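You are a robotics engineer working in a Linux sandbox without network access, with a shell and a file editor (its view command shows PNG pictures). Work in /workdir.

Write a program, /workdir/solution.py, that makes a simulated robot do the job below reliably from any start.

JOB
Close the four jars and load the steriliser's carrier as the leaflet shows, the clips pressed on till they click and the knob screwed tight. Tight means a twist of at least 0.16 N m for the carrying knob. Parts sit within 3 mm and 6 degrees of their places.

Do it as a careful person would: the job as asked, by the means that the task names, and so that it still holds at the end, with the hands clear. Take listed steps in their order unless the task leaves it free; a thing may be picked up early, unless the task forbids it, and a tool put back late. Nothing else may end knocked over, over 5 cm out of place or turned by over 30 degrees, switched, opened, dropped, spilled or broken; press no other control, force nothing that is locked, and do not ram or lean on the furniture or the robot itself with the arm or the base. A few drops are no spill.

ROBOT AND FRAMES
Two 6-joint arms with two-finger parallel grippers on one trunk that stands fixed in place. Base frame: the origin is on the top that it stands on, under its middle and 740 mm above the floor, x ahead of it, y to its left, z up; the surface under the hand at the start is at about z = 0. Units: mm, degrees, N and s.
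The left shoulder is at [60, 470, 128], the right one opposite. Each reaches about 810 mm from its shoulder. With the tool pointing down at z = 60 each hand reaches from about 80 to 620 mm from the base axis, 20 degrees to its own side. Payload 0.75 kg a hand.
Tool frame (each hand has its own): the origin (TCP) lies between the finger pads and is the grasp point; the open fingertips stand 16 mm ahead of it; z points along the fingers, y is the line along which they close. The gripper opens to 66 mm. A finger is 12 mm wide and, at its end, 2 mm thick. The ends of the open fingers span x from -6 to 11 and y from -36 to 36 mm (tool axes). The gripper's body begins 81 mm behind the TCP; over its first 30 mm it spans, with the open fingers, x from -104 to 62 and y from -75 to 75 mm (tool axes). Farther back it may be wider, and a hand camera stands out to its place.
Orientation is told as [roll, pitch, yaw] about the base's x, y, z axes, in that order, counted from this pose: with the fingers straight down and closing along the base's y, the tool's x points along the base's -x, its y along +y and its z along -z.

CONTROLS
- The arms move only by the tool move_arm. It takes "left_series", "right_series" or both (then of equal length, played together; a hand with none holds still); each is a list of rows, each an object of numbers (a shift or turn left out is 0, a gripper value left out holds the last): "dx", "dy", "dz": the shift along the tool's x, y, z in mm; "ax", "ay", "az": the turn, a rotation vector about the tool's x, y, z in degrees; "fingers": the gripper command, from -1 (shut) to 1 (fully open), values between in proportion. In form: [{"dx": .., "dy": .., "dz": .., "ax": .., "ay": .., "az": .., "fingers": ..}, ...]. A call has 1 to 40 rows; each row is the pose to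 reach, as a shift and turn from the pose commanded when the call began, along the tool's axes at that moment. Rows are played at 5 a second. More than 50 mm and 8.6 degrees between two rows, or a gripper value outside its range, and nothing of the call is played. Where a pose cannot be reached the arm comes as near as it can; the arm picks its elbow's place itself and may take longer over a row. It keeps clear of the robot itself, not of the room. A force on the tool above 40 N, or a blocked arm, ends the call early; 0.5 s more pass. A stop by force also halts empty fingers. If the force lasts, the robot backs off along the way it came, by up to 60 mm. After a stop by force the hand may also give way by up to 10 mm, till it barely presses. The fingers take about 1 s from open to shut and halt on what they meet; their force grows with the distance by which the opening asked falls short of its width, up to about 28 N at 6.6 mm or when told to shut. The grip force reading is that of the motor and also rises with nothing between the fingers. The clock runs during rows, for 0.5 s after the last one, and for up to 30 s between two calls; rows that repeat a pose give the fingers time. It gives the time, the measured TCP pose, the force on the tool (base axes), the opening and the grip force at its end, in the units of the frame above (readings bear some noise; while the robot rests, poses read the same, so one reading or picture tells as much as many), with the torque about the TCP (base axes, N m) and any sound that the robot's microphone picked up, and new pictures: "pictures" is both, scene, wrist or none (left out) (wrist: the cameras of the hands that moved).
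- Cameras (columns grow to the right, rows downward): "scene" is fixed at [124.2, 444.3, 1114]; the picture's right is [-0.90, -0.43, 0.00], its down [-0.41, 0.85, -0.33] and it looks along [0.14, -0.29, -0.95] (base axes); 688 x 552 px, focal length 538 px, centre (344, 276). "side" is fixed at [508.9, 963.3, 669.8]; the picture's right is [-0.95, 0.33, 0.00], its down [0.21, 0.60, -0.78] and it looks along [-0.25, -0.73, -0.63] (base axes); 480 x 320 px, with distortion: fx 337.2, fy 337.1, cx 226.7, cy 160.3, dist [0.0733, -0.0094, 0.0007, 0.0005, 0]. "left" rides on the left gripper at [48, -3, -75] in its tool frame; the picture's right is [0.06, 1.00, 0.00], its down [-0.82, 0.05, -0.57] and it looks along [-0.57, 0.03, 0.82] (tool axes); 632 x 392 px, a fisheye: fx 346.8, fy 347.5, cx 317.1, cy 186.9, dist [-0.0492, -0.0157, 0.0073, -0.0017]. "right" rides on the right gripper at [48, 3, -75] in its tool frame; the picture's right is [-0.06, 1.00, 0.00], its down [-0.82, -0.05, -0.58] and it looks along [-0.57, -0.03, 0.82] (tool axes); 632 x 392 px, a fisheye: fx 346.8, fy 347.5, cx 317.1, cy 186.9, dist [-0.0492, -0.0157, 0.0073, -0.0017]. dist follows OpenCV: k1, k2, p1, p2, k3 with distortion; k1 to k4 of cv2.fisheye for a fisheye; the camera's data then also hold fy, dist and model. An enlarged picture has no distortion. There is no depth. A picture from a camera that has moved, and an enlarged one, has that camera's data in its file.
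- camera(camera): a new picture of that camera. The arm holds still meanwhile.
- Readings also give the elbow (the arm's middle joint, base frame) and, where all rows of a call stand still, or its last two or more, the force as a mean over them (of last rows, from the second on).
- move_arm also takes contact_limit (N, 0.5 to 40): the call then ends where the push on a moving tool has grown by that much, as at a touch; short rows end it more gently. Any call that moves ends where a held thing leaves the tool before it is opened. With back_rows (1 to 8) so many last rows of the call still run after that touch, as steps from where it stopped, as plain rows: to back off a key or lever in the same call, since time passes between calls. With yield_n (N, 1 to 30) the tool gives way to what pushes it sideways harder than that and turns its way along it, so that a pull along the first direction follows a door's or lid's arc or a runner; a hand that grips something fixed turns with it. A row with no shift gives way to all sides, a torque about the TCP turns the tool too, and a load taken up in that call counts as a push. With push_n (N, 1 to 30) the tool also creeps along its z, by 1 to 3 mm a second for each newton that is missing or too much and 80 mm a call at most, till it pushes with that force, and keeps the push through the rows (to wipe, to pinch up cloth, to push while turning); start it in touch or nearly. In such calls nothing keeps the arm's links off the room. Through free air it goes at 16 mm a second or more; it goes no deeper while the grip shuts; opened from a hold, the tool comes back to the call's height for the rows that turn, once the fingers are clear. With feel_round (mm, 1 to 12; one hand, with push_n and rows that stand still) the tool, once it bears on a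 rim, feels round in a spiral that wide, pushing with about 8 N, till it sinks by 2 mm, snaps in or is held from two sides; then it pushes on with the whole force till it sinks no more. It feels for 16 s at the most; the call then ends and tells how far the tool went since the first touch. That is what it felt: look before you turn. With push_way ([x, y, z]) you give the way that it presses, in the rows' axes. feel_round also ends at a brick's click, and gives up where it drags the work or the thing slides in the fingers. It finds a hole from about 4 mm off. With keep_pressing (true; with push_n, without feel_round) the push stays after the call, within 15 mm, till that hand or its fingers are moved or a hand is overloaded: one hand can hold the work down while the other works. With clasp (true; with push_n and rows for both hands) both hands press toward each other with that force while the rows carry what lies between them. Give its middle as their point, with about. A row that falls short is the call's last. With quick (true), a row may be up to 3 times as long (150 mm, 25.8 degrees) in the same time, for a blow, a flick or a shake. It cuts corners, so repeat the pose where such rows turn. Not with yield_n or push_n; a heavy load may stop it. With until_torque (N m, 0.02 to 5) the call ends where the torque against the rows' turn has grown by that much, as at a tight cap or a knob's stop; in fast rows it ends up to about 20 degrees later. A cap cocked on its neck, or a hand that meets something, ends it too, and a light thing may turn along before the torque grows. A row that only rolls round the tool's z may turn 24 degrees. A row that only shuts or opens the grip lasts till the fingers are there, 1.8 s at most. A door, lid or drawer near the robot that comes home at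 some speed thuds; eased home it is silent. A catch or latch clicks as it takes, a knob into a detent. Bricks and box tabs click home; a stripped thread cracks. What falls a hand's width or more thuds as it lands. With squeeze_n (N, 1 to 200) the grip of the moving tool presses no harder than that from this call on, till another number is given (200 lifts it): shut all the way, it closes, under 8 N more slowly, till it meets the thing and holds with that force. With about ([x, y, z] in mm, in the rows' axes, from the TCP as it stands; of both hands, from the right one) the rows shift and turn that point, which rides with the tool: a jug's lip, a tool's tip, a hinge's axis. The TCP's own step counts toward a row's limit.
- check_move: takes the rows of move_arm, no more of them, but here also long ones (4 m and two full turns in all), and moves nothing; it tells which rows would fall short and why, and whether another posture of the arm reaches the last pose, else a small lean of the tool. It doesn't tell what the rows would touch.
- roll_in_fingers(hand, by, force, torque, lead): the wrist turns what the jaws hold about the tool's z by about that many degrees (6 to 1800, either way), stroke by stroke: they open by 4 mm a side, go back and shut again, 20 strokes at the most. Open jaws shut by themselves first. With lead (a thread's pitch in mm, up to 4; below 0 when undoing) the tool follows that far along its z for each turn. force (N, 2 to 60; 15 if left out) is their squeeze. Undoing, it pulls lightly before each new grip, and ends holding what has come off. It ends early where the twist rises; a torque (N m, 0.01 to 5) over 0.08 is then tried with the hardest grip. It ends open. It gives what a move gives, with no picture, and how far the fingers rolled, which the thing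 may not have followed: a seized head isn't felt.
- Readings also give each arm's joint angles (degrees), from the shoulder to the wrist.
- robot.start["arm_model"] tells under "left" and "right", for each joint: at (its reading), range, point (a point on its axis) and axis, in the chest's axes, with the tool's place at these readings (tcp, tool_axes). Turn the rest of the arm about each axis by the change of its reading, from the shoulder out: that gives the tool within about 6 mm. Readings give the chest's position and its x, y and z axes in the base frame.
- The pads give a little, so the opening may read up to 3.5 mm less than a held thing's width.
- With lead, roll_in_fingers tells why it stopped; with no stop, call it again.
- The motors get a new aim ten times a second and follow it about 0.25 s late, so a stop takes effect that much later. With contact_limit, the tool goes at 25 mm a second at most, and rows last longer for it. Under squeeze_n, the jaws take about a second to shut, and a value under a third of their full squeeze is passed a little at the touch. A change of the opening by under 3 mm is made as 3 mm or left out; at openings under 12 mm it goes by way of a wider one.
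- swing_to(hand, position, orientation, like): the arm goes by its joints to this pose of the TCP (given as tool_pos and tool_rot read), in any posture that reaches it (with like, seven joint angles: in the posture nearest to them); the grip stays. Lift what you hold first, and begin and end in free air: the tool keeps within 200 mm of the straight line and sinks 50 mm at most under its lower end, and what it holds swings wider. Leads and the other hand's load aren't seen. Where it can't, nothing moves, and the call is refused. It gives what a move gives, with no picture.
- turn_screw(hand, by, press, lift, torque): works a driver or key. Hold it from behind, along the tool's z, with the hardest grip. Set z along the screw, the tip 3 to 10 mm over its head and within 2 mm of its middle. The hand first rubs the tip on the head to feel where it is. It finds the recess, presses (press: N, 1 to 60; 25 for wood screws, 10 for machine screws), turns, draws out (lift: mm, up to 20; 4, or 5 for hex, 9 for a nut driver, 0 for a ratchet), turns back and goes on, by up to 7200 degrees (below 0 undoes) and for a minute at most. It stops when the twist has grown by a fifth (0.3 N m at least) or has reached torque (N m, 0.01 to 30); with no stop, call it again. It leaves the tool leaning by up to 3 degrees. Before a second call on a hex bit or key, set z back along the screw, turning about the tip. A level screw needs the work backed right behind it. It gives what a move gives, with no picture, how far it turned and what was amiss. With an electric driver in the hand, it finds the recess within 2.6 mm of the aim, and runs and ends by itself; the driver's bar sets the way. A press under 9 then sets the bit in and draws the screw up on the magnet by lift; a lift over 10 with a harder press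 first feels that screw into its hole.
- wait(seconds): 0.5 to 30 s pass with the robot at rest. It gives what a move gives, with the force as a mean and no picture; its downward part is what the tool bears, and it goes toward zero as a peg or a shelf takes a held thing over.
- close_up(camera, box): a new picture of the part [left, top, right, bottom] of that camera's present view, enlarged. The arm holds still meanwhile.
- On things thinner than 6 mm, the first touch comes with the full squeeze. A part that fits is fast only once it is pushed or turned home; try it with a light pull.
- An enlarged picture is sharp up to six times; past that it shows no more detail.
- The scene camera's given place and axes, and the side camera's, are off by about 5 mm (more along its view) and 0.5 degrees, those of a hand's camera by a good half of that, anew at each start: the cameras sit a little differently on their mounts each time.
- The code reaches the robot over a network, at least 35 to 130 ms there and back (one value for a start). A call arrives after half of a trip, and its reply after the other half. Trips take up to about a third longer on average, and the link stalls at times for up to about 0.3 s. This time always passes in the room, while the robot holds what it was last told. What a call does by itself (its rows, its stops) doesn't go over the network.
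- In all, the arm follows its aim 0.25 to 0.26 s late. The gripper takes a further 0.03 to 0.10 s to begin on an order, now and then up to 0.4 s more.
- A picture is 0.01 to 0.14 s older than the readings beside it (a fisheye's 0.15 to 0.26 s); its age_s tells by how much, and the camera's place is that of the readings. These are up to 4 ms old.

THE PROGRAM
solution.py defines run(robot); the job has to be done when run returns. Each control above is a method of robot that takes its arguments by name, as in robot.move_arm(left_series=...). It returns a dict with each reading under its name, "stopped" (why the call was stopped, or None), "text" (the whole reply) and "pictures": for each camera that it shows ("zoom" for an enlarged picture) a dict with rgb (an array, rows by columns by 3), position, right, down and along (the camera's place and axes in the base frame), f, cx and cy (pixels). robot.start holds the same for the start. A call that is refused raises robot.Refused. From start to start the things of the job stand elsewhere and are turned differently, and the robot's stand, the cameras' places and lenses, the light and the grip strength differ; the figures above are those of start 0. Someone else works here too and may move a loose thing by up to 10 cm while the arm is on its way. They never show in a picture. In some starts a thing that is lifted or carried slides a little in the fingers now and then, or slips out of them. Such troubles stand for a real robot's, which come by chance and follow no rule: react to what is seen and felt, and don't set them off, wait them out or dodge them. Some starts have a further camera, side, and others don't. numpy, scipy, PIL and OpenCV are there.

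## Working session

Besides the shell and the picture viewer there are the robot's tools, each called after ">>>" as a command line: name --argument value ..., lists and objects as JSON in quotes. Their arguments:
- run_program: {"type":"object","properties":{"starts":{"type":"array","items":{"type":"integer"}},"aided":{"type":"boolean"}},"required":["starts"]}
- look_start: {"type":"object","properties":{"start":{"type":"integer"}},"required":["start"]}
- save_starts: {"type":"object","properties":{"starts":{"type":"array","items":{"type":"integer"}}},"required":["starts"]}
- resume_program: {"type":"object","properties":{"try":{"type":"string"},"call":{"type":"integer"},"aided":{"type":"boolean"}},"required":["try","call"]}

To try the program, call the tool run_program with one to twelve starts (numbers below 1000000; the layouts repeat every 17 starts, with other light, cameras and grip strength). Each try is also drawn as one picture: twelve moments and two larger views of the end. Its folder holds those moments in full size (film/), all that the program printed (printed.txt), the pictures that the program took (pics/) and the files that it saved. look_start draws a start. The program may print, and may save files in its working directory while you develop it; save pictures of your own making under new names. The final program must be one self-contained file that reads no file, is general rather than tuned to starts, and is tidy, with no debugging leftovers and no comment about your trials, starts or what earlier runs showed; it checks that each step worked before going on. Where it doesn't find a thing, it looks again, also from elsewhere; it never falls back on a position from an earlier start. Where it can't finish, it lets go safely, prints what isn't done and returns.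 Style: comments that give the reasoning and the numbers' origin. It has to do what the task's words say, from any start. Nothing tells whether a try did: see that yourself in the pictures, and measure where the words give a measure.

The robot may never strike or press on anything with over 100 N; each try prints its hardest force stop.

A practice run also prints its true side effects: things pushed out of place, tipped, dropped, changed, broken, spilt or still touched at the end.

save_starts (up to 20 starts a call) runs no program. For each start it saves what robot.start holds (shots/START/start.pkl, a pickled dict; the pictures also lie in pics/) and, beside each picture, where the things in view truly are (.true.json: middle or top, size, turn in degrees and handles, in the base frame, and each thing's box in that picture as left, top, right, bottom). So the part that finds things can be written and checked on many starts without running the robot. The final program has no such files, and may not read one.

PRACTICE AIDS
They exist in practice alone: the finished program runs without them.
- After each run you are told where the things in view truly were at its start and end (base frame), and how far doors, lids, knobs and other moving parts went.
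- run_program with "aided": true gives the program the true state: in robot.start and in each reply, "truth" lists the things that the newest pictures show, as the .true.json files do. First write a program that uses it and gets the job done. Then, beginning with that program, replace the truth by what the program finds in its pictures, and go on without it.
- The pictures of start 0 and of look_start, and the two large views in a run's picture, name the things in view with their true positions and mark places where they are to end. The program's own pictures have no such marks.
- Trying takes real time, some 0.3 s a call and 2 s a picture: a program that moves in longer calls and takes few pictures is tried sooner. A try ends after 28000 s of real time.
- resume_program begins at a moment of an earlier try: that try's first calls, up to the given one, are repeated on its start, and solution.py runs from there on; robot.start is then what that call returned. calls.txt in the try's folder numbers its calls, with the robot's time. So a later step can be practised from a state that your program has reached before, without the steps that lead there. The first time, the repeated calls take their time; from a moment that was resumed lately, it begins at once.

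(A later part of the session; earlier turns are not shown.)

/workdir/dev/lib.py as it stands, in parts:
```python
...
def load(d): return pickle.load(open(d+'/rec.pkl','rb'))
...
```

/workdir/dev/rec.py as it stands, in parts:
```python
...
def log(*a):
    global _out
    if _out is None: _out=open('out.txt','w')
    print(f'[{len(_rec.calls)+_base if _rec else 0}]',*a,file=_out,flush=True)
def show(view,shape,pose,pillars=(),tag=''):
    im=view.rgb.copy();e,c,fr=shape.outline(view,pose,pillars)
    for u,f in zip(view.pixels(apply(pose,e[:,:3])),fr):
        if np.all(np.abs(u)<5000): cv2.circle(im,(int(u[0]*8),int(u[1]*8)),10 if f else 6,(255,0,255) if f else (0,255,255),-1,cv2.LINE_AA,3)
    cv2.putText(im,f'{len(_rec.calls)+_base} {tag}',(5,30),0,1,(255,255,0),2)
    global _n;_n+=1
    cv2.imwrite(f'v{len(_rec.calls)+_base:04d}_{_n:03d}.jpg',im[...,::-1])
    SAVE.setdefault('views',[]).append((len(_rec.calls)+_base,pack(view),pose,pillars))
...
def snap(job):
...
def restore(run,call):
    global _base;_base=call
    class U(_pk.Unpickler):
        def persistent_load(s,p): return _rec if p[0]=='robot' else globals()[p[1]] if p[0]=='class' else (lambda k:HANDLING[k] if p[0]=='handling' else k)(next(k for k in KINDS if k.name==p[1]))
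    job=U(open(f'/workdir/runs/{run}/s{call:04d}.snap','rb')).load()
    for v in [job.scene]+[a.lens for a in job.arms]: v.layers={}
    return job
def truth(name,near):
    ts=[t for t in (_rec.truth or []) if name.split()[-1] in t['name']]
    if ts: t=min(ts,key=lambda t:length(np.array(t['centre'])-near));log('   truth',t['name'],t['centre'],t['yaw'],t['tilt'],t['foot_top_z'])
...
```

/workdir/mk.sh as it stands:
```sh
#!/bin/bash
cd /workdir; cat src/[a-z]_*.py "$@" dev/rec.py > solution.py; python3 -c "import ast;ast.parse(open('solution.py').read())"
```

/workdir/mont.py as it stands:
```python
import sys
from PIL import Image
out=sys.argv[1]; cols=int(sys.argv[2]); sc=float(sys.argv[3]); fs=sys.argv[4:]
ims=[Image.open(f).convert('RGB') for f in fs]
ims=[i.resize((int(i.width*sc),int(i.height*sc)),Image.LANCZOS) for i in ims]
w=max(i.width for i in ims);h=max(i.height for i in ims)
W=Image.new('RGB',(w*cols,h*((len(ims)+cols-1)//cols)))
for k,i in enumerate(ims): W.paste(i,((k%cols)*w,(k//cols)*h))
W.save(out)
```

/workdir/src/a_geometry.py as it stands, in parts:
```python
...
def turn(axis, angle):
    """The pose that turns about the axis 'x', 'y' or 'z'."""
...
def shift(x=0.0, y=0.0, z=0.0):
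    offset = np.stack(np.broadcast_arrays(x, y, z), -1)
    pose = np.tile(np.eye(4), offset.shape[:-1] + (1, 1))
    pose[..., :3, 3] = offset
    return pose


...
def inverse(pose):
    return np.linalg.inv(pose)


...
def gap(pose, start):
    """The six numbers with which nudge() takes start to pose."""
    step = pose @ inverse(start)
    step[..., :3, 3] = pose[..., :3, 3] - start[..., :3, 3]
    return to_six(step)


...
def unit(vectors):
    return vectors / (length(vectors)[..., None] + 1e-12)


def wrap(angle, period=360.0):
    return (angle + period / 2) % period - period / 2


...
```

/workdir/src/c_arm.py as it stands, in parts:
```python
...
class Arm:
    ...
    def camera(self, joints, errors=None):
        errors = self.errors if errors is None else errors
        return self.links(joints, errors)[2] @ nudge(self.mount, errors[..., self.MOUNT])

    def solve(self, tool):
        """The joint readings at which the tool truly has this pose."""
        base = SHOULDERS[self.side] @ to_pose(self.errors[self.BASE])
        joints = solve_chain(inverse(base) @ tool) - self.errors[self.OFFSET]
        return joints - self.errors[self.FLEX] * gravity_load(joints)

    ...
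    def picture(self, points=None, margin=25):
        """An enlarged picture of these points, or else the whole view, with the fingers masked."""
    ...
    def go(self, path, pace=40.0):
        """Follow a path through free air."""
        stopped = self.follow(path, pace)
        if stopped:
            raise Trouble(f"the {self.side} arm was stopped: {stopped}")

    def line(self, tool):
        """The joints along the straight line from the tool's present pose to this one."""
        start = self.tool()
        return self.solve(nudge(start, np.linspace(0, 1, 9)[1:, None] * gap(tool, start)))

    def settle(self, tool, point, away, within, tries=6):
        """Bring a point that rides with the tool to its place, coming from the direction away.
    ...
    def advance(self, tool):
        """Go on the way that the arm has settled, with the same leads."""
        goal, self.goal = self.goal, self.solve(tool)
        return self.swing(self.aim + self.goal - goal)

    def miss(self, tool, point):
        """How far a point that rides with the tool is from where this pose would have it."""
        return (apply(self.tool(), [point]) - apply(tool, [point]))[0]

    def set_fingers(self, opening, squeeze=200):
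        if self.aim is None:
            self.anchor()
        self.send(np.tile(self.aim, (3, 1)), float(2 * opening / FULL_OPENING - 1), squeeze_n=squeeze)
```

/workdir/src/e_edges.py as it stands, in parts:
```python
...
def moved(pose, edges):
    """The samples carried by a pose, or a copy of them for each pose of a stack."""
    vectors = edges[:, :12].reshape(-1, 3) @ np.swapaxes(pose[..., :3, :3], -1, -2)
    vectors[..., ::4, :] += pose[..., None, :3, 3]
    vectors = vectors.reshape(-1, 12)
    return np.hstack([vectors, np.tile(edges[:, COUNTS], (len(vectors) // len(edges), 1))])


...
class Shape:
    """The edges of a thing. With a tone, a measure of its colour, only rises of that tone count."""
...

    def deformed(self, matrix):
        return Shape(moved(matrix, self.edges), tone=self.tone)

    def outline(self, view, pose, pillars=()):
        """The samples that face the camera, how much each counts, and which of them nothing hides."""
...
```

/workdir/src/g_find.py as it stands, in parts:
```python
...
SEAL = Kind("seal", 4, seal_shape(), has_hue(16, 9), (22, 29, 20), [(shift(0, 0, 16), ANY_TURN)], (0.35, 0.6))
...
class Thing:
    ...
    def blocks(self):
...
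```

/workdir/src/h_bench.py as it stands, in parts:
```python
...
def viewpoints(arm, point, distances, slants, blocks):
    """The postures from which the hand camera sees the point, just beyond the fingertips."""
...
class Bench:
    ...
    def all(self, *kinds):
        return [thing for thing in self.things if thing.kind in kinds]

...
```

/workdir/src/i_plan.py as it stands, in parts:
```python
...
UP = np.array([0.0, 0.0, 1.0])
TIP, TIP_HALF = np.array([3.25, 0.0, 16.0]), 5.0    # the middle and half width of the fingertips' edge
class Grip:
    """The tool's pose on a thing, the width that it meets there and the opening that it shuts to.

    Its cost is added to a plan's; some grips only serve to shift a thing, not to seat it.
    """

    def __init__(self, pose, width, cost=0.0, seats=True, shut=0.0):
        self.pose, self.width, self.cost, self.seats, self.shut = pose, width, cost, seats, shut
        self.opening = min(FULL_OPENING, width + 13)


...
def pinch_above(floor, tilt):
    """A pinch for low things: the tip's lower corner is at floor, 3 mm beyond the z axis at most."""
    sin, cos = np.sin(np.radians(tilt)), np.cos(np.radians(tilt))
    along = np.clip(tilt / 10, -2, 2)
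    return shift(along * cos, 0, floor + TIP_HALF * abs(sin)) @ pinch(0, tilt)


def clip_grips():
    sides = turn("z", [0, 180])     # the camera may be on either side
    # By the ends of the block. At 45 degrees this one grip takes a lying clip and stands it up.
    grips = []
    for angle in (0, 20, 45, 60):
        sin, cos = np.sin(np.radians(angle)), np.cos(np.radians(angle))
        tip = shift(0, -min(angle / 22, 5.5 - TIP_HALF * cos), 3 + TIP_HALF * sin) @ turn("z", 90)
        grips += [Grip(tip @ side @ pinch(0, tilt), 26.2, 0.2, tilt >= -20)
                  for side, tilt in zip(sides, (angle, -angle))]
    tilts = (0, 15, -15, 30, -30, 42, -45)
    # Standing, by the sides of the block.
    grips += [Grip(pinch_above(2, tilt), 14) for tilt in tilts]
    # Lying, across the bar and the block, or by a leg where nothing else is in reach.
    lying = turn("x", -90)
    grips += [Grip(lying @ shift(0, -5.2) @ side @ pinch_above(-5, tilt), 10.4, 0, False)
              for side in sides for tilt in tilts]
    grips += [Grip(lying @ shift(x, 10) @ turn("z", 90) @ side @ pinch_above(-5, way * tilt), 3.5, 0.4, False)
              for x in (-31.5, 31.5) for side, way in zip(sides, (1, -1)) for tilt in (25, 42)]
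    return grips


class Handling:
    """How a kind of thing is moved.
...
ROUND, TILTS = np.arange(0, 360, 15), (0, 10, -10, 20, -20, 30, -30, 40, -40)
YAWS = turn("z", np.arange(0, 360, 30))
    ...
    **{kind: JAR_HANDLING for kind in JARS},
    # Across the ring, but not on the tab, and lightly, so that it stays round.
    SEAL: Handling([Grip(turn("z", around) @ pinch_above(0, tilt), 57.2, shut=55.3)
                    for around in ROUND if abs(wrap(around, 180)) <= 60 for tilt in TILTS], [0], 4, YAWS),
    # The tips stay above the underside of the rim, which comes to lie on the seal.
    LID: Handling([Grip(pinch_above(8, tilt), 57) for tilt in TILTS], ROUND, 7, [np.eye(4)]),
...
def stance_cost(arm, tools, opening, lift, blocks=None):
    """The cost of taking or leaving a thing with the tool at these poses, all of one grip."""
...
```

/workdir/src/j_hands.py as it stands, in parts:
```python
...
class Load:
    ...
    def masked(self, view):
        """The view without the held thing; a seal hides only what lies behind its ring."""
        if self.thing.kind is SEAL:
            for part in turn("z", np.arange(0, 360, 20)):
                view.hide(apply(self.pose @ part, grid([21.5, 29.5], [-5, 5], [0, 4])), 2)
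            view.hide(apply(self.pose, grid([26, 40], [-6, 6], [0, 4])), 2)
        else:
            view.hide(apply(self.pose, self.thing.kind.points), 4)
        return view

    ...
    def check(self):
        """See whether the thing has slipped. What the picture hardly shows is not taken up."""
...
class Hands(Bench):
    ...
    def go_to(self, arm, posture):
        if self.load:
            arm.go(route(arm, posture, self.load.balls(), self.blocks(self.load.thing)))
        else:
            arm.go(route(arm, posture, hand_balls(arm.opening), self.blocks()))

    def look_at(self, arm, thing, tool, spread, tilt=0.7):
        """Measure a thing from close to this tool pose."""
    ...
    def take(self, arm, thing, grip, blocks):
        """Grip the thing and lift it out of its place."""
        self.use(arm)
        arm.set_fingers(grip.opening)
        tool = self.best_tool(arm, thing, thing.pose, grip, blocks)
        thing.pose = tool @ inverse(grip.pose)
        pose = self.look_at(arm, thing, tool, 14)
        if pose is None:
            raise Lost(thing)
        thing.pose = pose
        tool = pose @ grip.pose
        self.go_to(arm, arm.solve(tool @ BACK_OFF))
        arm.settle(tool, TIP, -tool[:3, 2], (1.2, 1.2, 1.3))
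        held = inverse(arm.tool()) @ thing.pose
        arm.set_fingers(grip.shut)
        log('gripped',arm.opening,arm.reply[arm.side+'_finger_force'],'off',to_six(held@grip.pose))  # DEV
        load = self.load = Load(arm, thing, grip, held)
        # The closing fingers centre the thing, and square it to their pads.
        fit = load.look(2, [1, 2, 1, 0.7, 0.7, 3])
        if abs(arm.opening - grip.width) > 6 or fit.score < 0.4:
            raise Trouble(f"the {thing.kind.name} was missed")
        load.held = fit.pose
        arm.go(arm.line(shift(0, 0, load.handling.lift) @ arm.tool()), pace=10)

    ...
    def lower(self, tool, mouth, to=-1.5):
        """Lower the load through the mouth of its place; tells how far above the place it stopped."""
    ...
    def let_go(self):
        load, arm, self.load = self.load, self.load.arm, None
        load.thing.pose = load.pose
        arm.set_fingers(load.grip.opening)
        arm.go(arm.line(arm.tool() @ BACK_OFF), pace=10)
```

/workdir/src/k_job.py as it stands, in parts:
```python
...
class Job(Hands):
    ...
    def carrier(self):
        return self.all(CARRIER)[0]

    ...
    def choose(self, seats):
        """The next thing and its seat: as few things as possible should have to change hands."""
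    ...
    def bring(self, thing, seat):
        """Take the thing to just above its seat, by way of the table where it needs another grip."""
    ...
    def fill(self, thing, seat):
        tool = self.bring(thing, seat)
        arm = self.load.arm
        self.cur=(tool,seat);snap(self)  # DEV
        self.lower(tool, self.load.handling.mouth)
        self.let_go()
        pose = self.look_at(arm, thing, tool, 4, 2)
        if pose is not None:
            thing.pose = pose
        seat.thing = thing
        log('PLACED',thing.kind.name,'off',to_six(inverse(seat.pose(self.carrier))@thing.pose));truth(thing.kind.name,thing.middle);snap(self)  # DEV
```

View /workdir/runs/005_start4/z_seal.png

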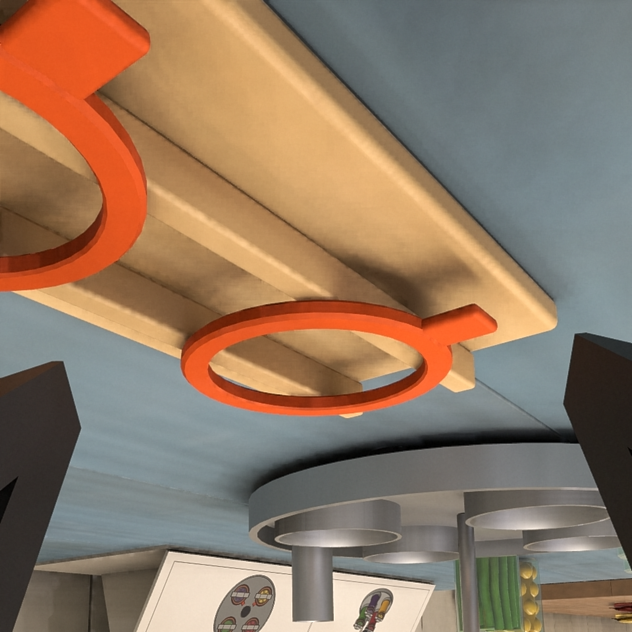

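View /tmp/l.png

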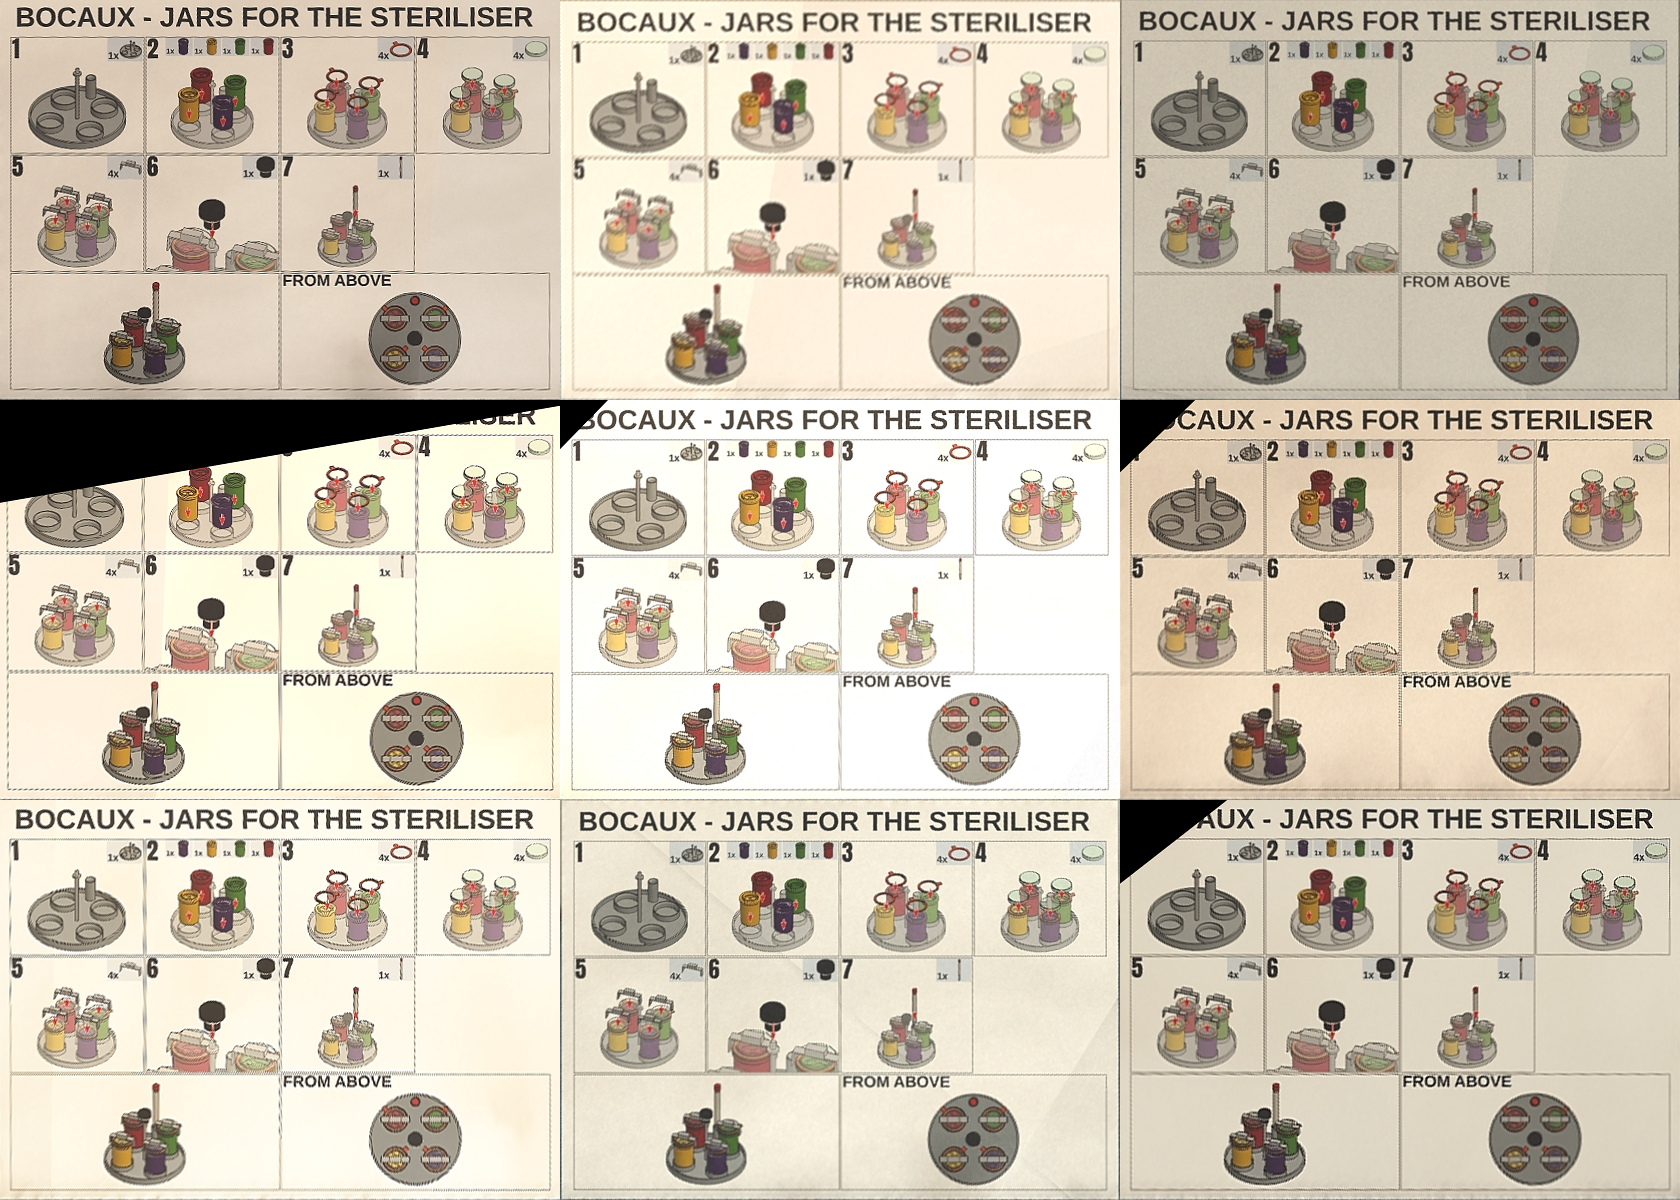

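```bash
cd /workdir; python3 - <<'EOF'
import re
def sub(f,a,b):
    s=open(f).read();assert s.count(a)==1,(f,a,s.count(a));open(f,'w').write(s.replace(a,b))
sub('src/i_plan.py','''    """The tool's pose on a thing, the width that it meets there and the opening that it shuts to.

    Its cost is added to a plan's; some grips only serve to shift a thing, not to seat it.
    """

    def __init__(self, pose, width, cost=0.0, seats=True, shut=0.0):
        self.pose, self.width, self.cost, self.seats, self.shut = pose, width, cost, seats, shut
''','''    """The tool's pose on a thing and the width that it meets there.

    Its cost is added to a plan's; some grips only serve to shift a thing, not to seat it. With
    others the fingers are in the way, and the thing has to drop the last millimetres.
    """

    def __init__(self, pose, width, cost=0.0, seats=True, drop=0.0):
        self.pose, self.width, self.cost, self.seats, self.drop = pose, width, cost, seats, drop
''')
sub('src/i_plan.py','''def clip_grips():''','''def seal_grips():
    """A ring squashes when it is gripped across, so it is taken by its tab or by its wall."""
    # The camera is on the ring's side of the tab, and the hand leans away from the ring if at all.
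    grips = [Grip(shift(35.5) @ pinch_above(-1.5, tilt), 10) for tilt in (0, 10, 20, 30, 40)]
    # At the wall, the inner finger comes down on the jar's lip, which stands 4 mm above the seat.
    return grips + [Grip(turn("z", around) @ shift(25.85) @ turn("z", side) @ pinch_above(1, tilt), 5.5, 0.5, drop=3)
                    for around in range(30, 360, 30) for side in (90, -90) for tilt in (0, 15, -15, 30, -30)]


def clip_grips():''')
sub('src/i_plan.py','''    # Across the ring, but not on the tab, and lightly, so that it stays round.
    SEAL: Handling([Grip(turn("z", around) @ pinch_above(0, tilt), 57.2, shut=55.3)
                    for around in ROUND if abs(wrap(around, 180)) <= 60 for tilt in TILTS], [0], 4, YAWS),
''','''    SEAL: Handling(seal_grips(), [0], 4, YAWS),
''')
sub('src/j_hands.py','''        if self.thing.kind is SEAL:
            shape = shape.deformed(inverse(self.held) @ np.diag([1, self.width / self.grip.width, 1, 1]) @ self.held)
''','')
sub('src/e_edges.py','''    def deformed(self, matrix):
        return Shape(moved(matrix, self.edges), tone=self.tone)

''','')
sub('src/j_hands.py','''        held = inverse(arm.tool()) @ thing.pose
        arm.set_fingers(grip.shut)
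''','''        arm.set_fingers(0)
        held = inverse(arm.tool()) @ thing.pose
''')
sub('src/k_job.py','''self.lower(tool, self.load.handling.mouth)''','''self.lower(tool, self.load.handling.mouth, self.load.grip.drop - 1.5)''')
EOF
cat > dev/e11.py <<'EOF'
def run(robot):
    b=restore('016_start19',184)
    for a in b.arms: a.goal=None
    for off in (0,1.2,2.0,3.0):
        thing,seat=b.choose([s for s in b.steps[1] if s.thing is None])
        tool=b.bring(thing,seat);arm=b.load.arm;log('OFF',off,'drop',b.load.grip.drop)
        tool=shift(off*.7,off*.7)@tool
        b.lower(tool,4,b.load.grip.drop-1.5);b.load.check();b.let_go()
        pose=b.look_at(arm,thing,tool,4,2);thing.pose=pose;seat.thing=thing
        log('PLACED',thing.kind.name,'off',gap(thing.pose,seat.pose(b.carrier)));truth(thing.kind.name,thing.middle);snap(b)
EOF
./mk.sh dev/e11.py
```

```text
(no output)
```

>>> resume_program --try "016_start19" --call 184 --aided true

```text
start 19: the program ran to its end; ended at 474 s after 105 calls; force stops 0; side effects: none; picture: runs/021_start19/film.png
truly, at the start (base frame, mm): jar carrier middle [395.0, -51.0, 74.0], turned -89.0 degrees; cherry jar middle [403.0, 212.0, 41.0], turned -27.0 degrees; rubber seal middle [283.0, -239.0, 18.0], turned -180.0 degrees; glass lid middle [330.0, 116.0, 9.0], turned 75.0 degrees; bean jar middle [203.0, -9.0, 41.0], turned 116.0 degrees; rubber seal middle [284.0, -323.0, 18.0], turned -180.0 degrees; glass lid middle [172.0, 246.0, 9.0], turned -145.0 degrees; mirabelle jar middle [399.0, 389.0, 41.0], turned -34.0 degrees; rubber seal middle [285.0, -407.0, 18.0], turned -180.0 degrees; glass lid middle [527.0, 275.0, 9.0], turned -50.0 degrees; damson jar middle [267.0, 240.0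, 41.0], turned 66.0 degrees; rubber seal middle [285.0, -491.0, 18.0], turned -180.0 degrees; glass lid middle [208.0, 424.0, 9.0], turned 13.0 degrees; preserving thermometer middle [509.0, -225.0, 98.0], turned -105.0 degrees; spring clip middle [581.0, -41.0, 7.0], turned -123.0 degrees; spring clip middle [387.0, -320.0, 7.0], turned 153.0 degrees
truly, at the end (base frame, mm): jar carrier middle [395.0, -51.0, 74.0], turned -89.0 degrees; cherry jar middle [441.0, -2.0, 53.0], turned 9.0 degrees; rubber seal middle [447.0, -100.0, 93.0], turned -43.0 degrees; glass lid middle [330.0, 116.0, 9.0], turned 75.0 degrees; bean jar middle [443.0, -96.0, 53.0], turned 144.0 degrees; rubber seal middle [355.0, -95.0, 93.0], turned 47.0 degrees; glass lid middle [172.0, 246.0, 9.0], turned -145.0 degrees; mirabelle jar middle [348.0, -5.0, 53.0], turned -40.0 degrees; rubber seal middle [352.0, -6.0, 93.0], turned -45.0 degrees; glass lid middle [527.0, 275.0, 9.0], turned -50.0 degrees; damson jar middle [351.0, -98.0, 53.0], turned -103.0 degrees; rubber seal middle [448.0, 2.0, 93.0], turned 46.0 degrees; glass lid middle [208.0, 424.0, 9.0], turned 13.0 degrees; preserving thermometer middle [509.0, -225.0, 98.0], turned -105.0 degrees; spring clip middle [581.0, -41.0, 7.0], turned -123.0 degrees; spring clip middle [387.0, -320.0, 7.0], turned 153.0 degrees
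```

```bash
cd /workdir; cat runs/021_start19/out.txt | cut -c1-200; cd runs/021_start19; python3 ../../mont.py /tmp/m.png 6 0.45 $(ls v*.jpg | head -24)
```

```text
[184] plan [('right', 65, 0, [357.0, -106.0])] 1.73 2
[192] measure seal moved [-0.5  -0.1  -0.69 -0.22 -0.29  0.06] score 0.99 seen 0.88
[195]   settle [-0.52  1.13 -0.14]
[197]   settle [ 0.87 -0.22 -0.23]
[198] gripped 4.8 31.3 off [-0.68  0.51 -0.33  0.16  0.12 -0.36]
[199] in hand seal [ 0.45 -0.76 -0.59 -0.18 -0.05 -0.53] score 0.99 seen 0.52 change 0.51
[203] measure damson jar moved [ 0.31  0.28  0.44 -0.03 -0.06  0.01] score 0.87 seen 0.44
[204] in hand seal [ 0.05 -0.08 -0.25  0.25  0.37  0.09] score 0.95 seen 0.52 change 0.05
[205] OFF 0 drop 3
[207]   settle [0.25 0.04 0.8 ]
[208]   down 1.5 [0.45 0.43 3.74] [1.6, 2.1, 9.5] None []
[209] in hand seal [ 0.04 -0.08 -0.22  0.15  0.19  0.11] score 0.97 seen 0.52 change 0.05
[213] measure seal moved [-0.38  0.06 -1.55 -1.21  0.88  0.53] score 0.98 seen 0.90
[213] PLACED seal off [ 0.3   0.81  2.63 -1.07  0.84  0.59]
[213]    truth rubber seal [355.0, -95.0, 93.0] 47.0 1 [91.0, 96.0]
[213] plan [('right', 2, 20, [449.0, -103.0])] 1.44 2
[217] measure seal moved [ 5.32  2.81 -0.7  -0.02  0.2  -0.58] score 0.97 seen 1.00
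[220]   settle [ 0.35 -0.46  0.11]
[221] gripped 9.0 31.8 off [ 0.09 -0.35 -0.29 -0.   -0.11  0.04]
[222] in hand seal [-0.17  0.02 -0.52  0.07  0.11 -0.54] score 0.98 seen 0.52 change 0.28
[226] measure bean jar moved [ 0.07 -1.54 -0.91  0.1   0.02  1.42] score 0.83 seen 0.36
[227] in hand seal [ 0.06  0.02 -0.05 -0.03  0.37  0.04] score 0.98 seen 0.51 change 0.04
[228] OFF 1.2 drop 0.0
[230]   settle [ 0.52 -0.68 -0.08]
[232]   settle [-0.92  0.32 -0.45]
[234]   settle [-0.38 -0.06  1.14]
[235]   down -1.5 [-0.55  0.27  2.93] [18.0, 10.9, 3.4] None []
[236] in hand seal [ 0.13  0.08 -0.26 -0.11  0.49  0.12] score 0.98 seen 0.51 change 0.08
[240] measure seal moved [ 0.07 -0.1  -0.13  0.14  0.54 -0.25] score 0.97 seen 1.00
[240] PLACED seal off [ 0.45 -0.66  1.88  0.29  0.5   0.02]
[240]    truth rubber seal [447.0, -100.0, 93.0] -43.0 1 [91.0, 95.0]
[240] plan [('right', 80, 0, [354.0, -12.0])] 1.73 2
[243] measure seal moved [ 3.71  2.16 -0.4   0.08  0.16 -0.42] score 0.97 seen 0.82
[246]   settle [-0.41  0.54 -0.41]
[247] gripped 4.8 30.9 off [ 1.33  0.68 -0.68  0.16 -0.04 -0.46]
[248] in hand seal [-1.12 -0.35 -0.12 -0.08 -0.14  1.29] score 0.97 seen 0.62 change 0.90
[252] measure mirabelle jar moved [ 0.02  1.02 -1.33 -0.39  0.07 -0.02] score 0.84 seen 0.44
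[253] in hand seal [-0.05  0.02  0.05 -0.06 -0.28 -0.16] score 0.97 seen 0.61 change 0.06
[254] OFF 2.0 drop 3
[256]   settle [-0.01  0.8   1.04]
[258]   settle [ 1.06 -0.31  0.21]
[260]   settle [-0.09 -0.16  0.06]
[261]   down 1.5 [0.1  1.06 5.68] [3.0, 8.3, 13.9] None []
[262] in hand seal [-0.07 -0.    0.09 -0.03 -0.29 -0.19] score 0.97 seen 0.61 change 0.06
[266] measure seal moved [-0.85 -0.78 -2.5  -3.18  1.58 -2.08] score 0.98 seen 0.86
[266] PLACED seal off [ 0.76  3.21  1.86 -2.89  1.36 -1.9 ]
[266]    truth rubber seal [352.0, -6.0, 93.0] -45.0 3 [89.0, 97.0]
[266] plan [('right', 81, 15, [446.0, -11.0])] 1.97 2
[270] measure seal moved [ 7.21  5.92 -0.34 -0.02 -0.21 -0.2 ] score 0.97 seen 0.80
[273]   settle [-0.12  0.01 -0.58]
[274] gripped 4.8 31.5 off [ 0.92  2.84 -0.36 -0.03 -0.07 -0.09]
[275] in hand seal [-2.49 -2.52 -1.5   0.66 -0.17 -4.12] score 0.69 seen 0.61 change 3.08
[279] measure cherry jar moved [-0.14  1.6   0.75  0.04  0.08 -0.03] score 0.88 seen 0.58
[280] in hand seal [-0.03  0.01 -0.2   1.13 -0.49 -2.58] score 0.84 seen 0.62 change 1.06
[281] OFF 3.0 drop 3
[283]   settle [ 0.17 -0.34 -0.93]
[284]   down 1.5 [1.21 0.43 4.39] [6.3, 10.0, 13.3] None []
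[285] in hand seal [-0.02  0.    0.1   0.31 -0.11  0.04] score 0.97 seen 0.62 change 0.02
[289] measure seal moved [-0.15 -0.23 -2.82 -1.63  4.   -0.34] score 0.97 seen 0.81
[289] PLACED seal off [ 3.12  3.85  2.32 -1.36  3.7  -0.57]
[289]    truth rubber seal [448.0, 2.0, 93.0] 46.0 4 [88.0, 98.0]
[289] real time 216 cpu 11
```

View /tmp/m.png

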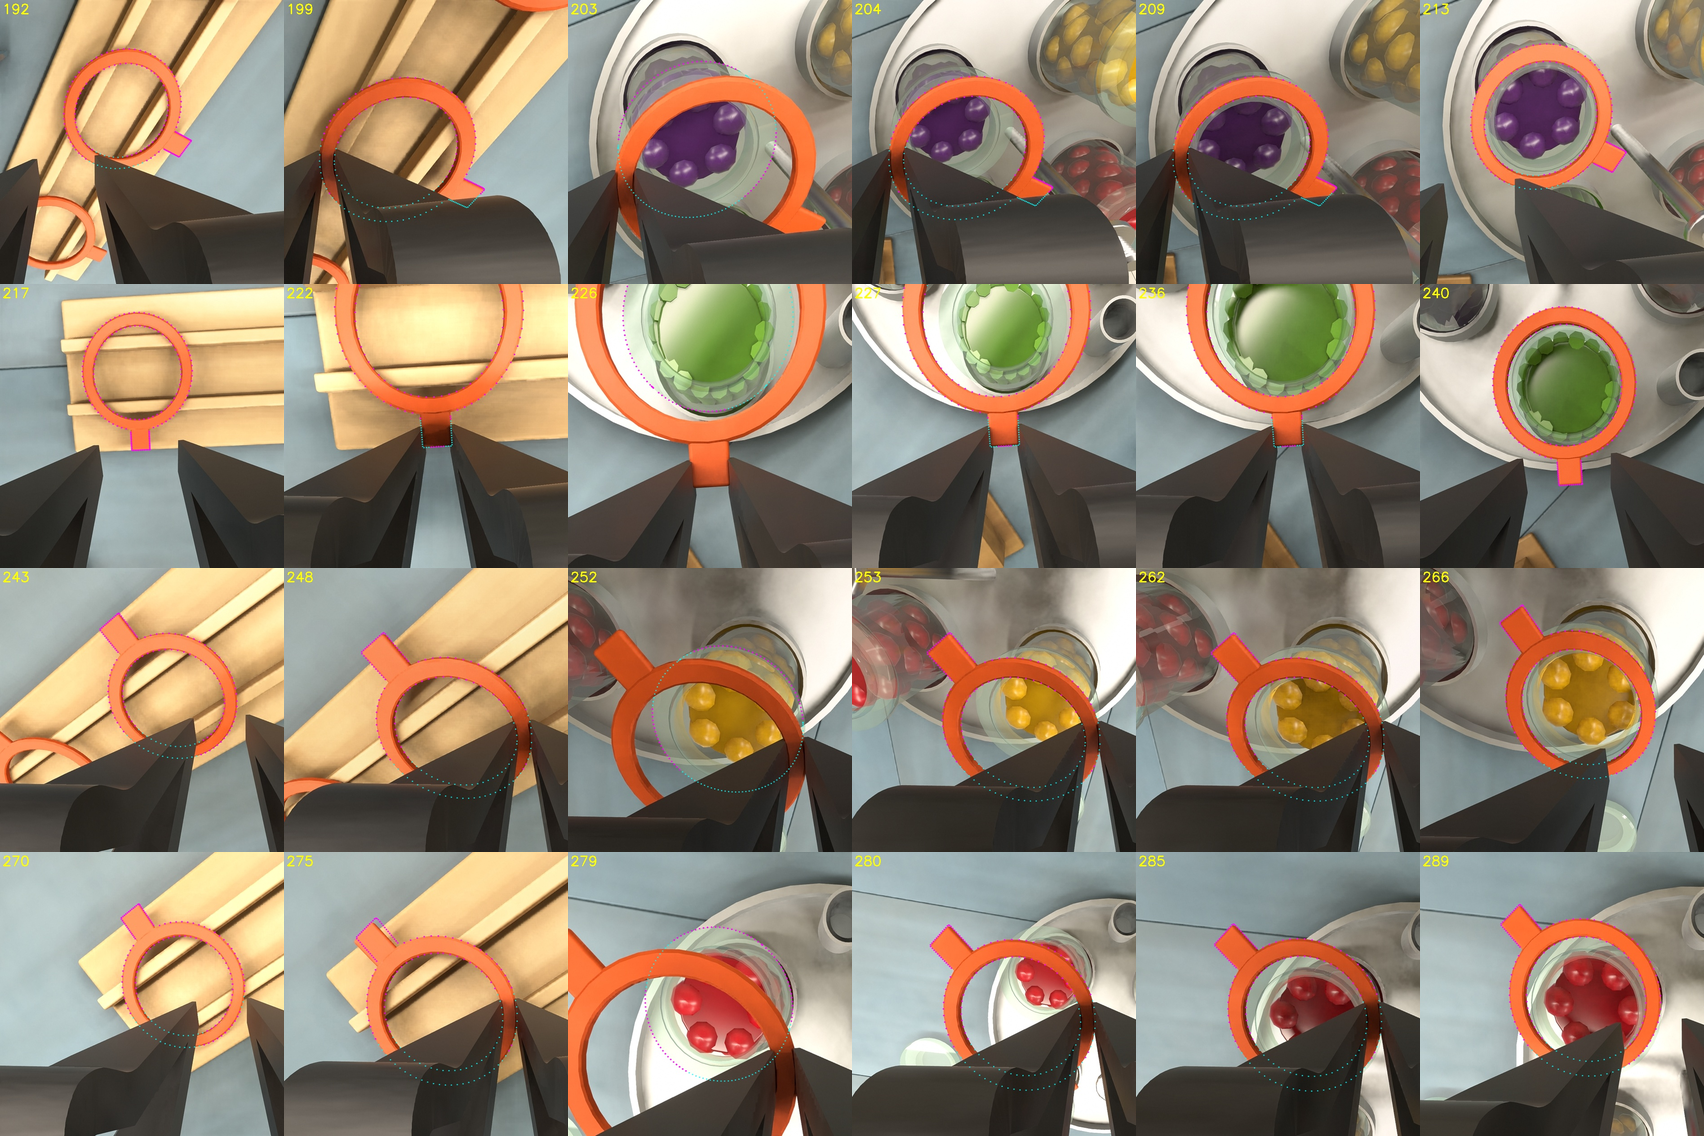

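```bash
cd /workdir; cat > dev/e13.py <<'EOF'
def side_look(b,arm,thing,tag,slants=(70,78)):
    P=thing.middle
    ps=viewpoints(arm,P,[170,200],slants,b.blocks())
    if not len(ps): ps=viewpoints(arm,P,[170,220],[55,62],b.blocks())
    cams=arm.camera(ps)[:,:3,3];out=unit((P-b.carrier.pose[:3,3])*[1,1,0])
    k=np.argmax(unit(cams-P)@out);b.go_to(arm,ps[k])
    v=arm.picture(thing.points,30);cv2.imwrite(f'side_{tag}.png',v.rgb[...,::-1]);show(v,thing.kind.shape,thing.pose,tag=tag)
def sounds(r): return [l for l in r['text'].splitlines() if 'sound' in l.lower() or 'click' in l.lower() or 'heard' in l.lower()]
def run(robot):
    b=restore('021_start19',240)
    arm=b.arms[1]
    for k,seat in enumerate([s for s in b.steps[1] if s.thing]):
        t=seat.thing;side_look(b,arm,t,f'{k}before');truth('seal',t.middle)
        g=[Grip(turn('z',a)@pinch_above(4,tl),37) for a in (0,30,-30,150,180,210) for tl in (0,10,-10,20,-20)]
        tools=np.array([t.pose@x.pose for x in g]);tool=tools[np.argmin(stance_cost(arm,tools,50,20))]
        arm.set_fingers(50);t.pose=b.look_at(arm,t,tool,4,2)
        b.go_to(arm,arm.solve(shift(0,0,20)@tool));arm.settle(shift(0,0,3)@tool,TIP,UP,(.7,.7,2))
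        for z in (-1,-4,-7,-10,-14,-18):
            s=arm.advance(shift(0,0,z)@tool);log('press',z,arm.miss(tool,TIP),arm.reply['right_wrist_force'],s,sounds(arm.reply))
            arm.picture();truth('seal',t.middle)
            if s: break
        arm.go(arm.line(shift(0,0,25)@tool),pace=10)
        t.pose=b.look_at(arm,t,tool,4,2);log('PRESSED',gap(t.pose,seat.pose(b.carrier)))
        side_look(b,arm,t,f'{k}after');truth('seal',t.middle)
EOF
./mk.sh dev/e13.py
```

```text
(no output)
```

>>> resume_program --try "021_start19" --call 240 --aided true

```text
start 19: the program ran to its end; ended at 463 s after 55 calls; force stops 0; side effects: none; picture: runs/022_start19/film.png
truly, at the start (base frame, mm): jar carrier middle [395.0, -51.0, 74.0], turned -89.0 degrees; cherry jar middle [403.0, 212.0, 41.0], turned -27.0 degrees; rubber seal middle [283.0, -239.0, 18.0], turned -180.0 degrees; glass lid middle [330.0, 116.0, 9.0], turned 75.0 degrees; bean jar middle [203.0, -9.0, 41.0], turned 116.0 degrees; rubber seal middle [284.0, -323.0, 18.0], turned -180.0 degrees; glass lid middle [172.0, 246.0, 9.0], turned -145.0 degrees; mirabelle jar middle [399.0, 389.0, 41.0], turned -34.0 degrees; rubber seal middle [285.0, -407.0, 18.0], turned -180.0 degrees; glass lid middle [527.0, 275.0, 9.0], turned -50.0 degrees; damson jar middle [267.0, 240.0, 41.0], turned 66.0 degrees; rubber seal middle [285.0, -491.0, 18.0], turned -180.0 degrees; glass lid middle [208.0, 424.0, 9.0], turned 13.0 degrees; preserving thermometer middle [509.0, -225.0, 98.0], turned -105.0 degrees; spring clip middle [581.0, -41.0, 7.0], turned -123.0 degrees; spring clip middle [387.0, -320.0, 7.0], turned 153.0 degrees
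truly, at the end (base frame, mm): jar carrier middle [395.0, -51.0, 74.0], turned -89.0 degrees; cherry jar middle [440.0, -3.0, 53.0], turned 8.0 degrees; rubber seal middle [448.0, -100.0, 92.0], turned -44.0 degrees; glass lid middle [330.0, 116.0, 9.0], turned 75.0 degrees; bean jar middle [443.0, -95.0, 53.0], turned 145.0 degrees; rubber seal middle [355.0, -95.0, 92.0], turned 47.0 degrees; glass lid middle [172.0, 246.0, 9.0], turned -145.0 degrees; mirabelle jar middle [347.0, -6.0, 53.0], turned -38.0 degrees; rubber seal middle [288.0, -404.0, 18.0], turned -180.0 degrees; glass lid middle [527.0, 275.0, 9.0], turned -50.0 degrees; damson jar middle [350.0, -98.0, 53.0], turned -103.0 degrees; rubber seal middle [288.0, -488.0, 18.0], turned -180.0 degrees; glass lid middle [208.0, 424.0, 9.0], turned 13.0 degrees; preserving thermometer middle [509.0, -225.0, 98.0], turned -105.0 degrees; spring clip middle [581.0, -41.0, 7.0], turned -123.0 degrees; spring clip middle [387.0, -320.0, 7.0], turned 153.0 degrees
```

```bash
cd /workdir; cat runs/022_start19/out.txt | cut -c1-200; cd runs/022_start19; python3 ../../mont.py /tmp/m.png 2 1 side_0before.png side_0after.png side_1before.png side_1after.png
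```

```text
[242]    truth rubber seal [447.0, -100.0, 93.0] -43.0 1 [91.0, 95.0]
[245] measure seal moved [ 0.23  0.45  0.1  -0.28 -0.34 -0.04] score 0.98 seen 1.00
[248]   settle [-0.31  0.13 -0.63]
[249] press -1 [ 0.4   0.45 -0.42] [7.2, 8.2, 13.0] None []
[250]    truth rubber seal [448.0, -100.0, 93.0] -43.0 1 [90.0, 95.0]
[251] press -4 [ 0.63  0.78 -0.52] [6.7, 6.8, 13.7] None []
[252]    truth rubber seal [448.0, -99.0, 93.0] -43.0 1 [90.0, 95.0]
[253] press -7 [ 0.68  0.82 -0.62] [4.9, 7.0, 16.2] None []
[254]    truth rubber seal [448.0, -99.0, 92.0] -43.0 1 [90.0, 95.0]
[255] press -10 [ 0.52  0.66 -0.72] [5.0, 4.7, 18.3] None []
[256]    truth rubber seal [448.0, -100.0, 92.0] -43.0 1 [90.0, 95.0]
[257] press -14 [ 0.8   0.83 -1.02] [4.5, 4.4, 20.7] None []
[258]    truth rubber seal [448.0, -100.0, 92.0] -44.0 0 [90.0, 94.0]
[259] press -18 [ 0.88  0.91 -0.82] [2.7, 2.4, 23.7] None []
[260]    truth rubber seal [448.0, -100.0, 92.0] -44.0 0 [90.0, 94.0]
[263] measure seal moved [ 0.06  0.73 -1.4   0.02 -0.42 -0.05] score 0.97 seen 1.00
[263] PRESSED [ 0.73  0.51  0.58  0.03 -0.26 -0.07]
[265]    truth rubber seal [448.0, -100.0, 92.0] -44.0 0 [90.0, 94.0]
[268]    truth rubber seal [355.0, -95.0, 93.0] 47.0 1 [91.0, 96.0]
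[271] measure seal moved [ 0.28 -0.   -0.04 -0.26 -0.06 -0.02] score 0.99 seen 1.00
[274]   settle [-0.76  0.57 -0.71]
[276]   settle [-0.06  0.77  1.09]
[278]   settle [-0.07  0.39  0.28]
[279] press -1 [ 0.05 -0.12 -0.38] [0.9, 2.0, 5.6] None []
[280]    truth rubber seal [355.0, -95.0, 93.0] 47.0 1 [91.0, 96.0]
[281] press -4 [ 0.29  0.43 -0.88] [3.8, 5.2, 11.2] None []
[282]    truth rubber seal [355.0, -95.0, 93.0] 47.0 1 [90.0, 95.0]
[283] press -7 [ 0.74  0.86 -1.79] [2.7, 4.7, 14.4] None []
[284]    truth rubber seal [355.0, -94.0, 92.0] 47.0 0 [90.0, 94.0]
[285] press -10 [ 1.07  1.22 -1.79] [3.4, 3.6, 17.2] None []
[286]    truth rubber seal [356.0, -94.0, 92.0] 47.0 1 [90.0, 94.0]
[287] press -14 [ 1.19  1.21 -1.72] [0.2, 1.3, 20.2] None []
[288]    truth rubber seal [356.0, -94.0, 92.0] 47.0 1 [90.0, 94.0]
[289] press -18 [ 1.36  1.26 -1.73] [-0.4, -0.5, 24.8] None []
[290]    truth rubber seal [356.0, -94.0, 92.0] 47.0 1 [90.0, 94.0]
[293] measure seal moved [ 0.    0.83 -1.63  0.91 -0.17 -0.08] score 0.99 seen 1.00
[293] PRESSED [ 0.58  1.63  0.97 -0.42  0.61  0.49]
[295]    truth rubber seal [355.0, -95.0, 92.0] 47.0 0 [90.0, 94.0]
[295] real time 167 cpu 3
```

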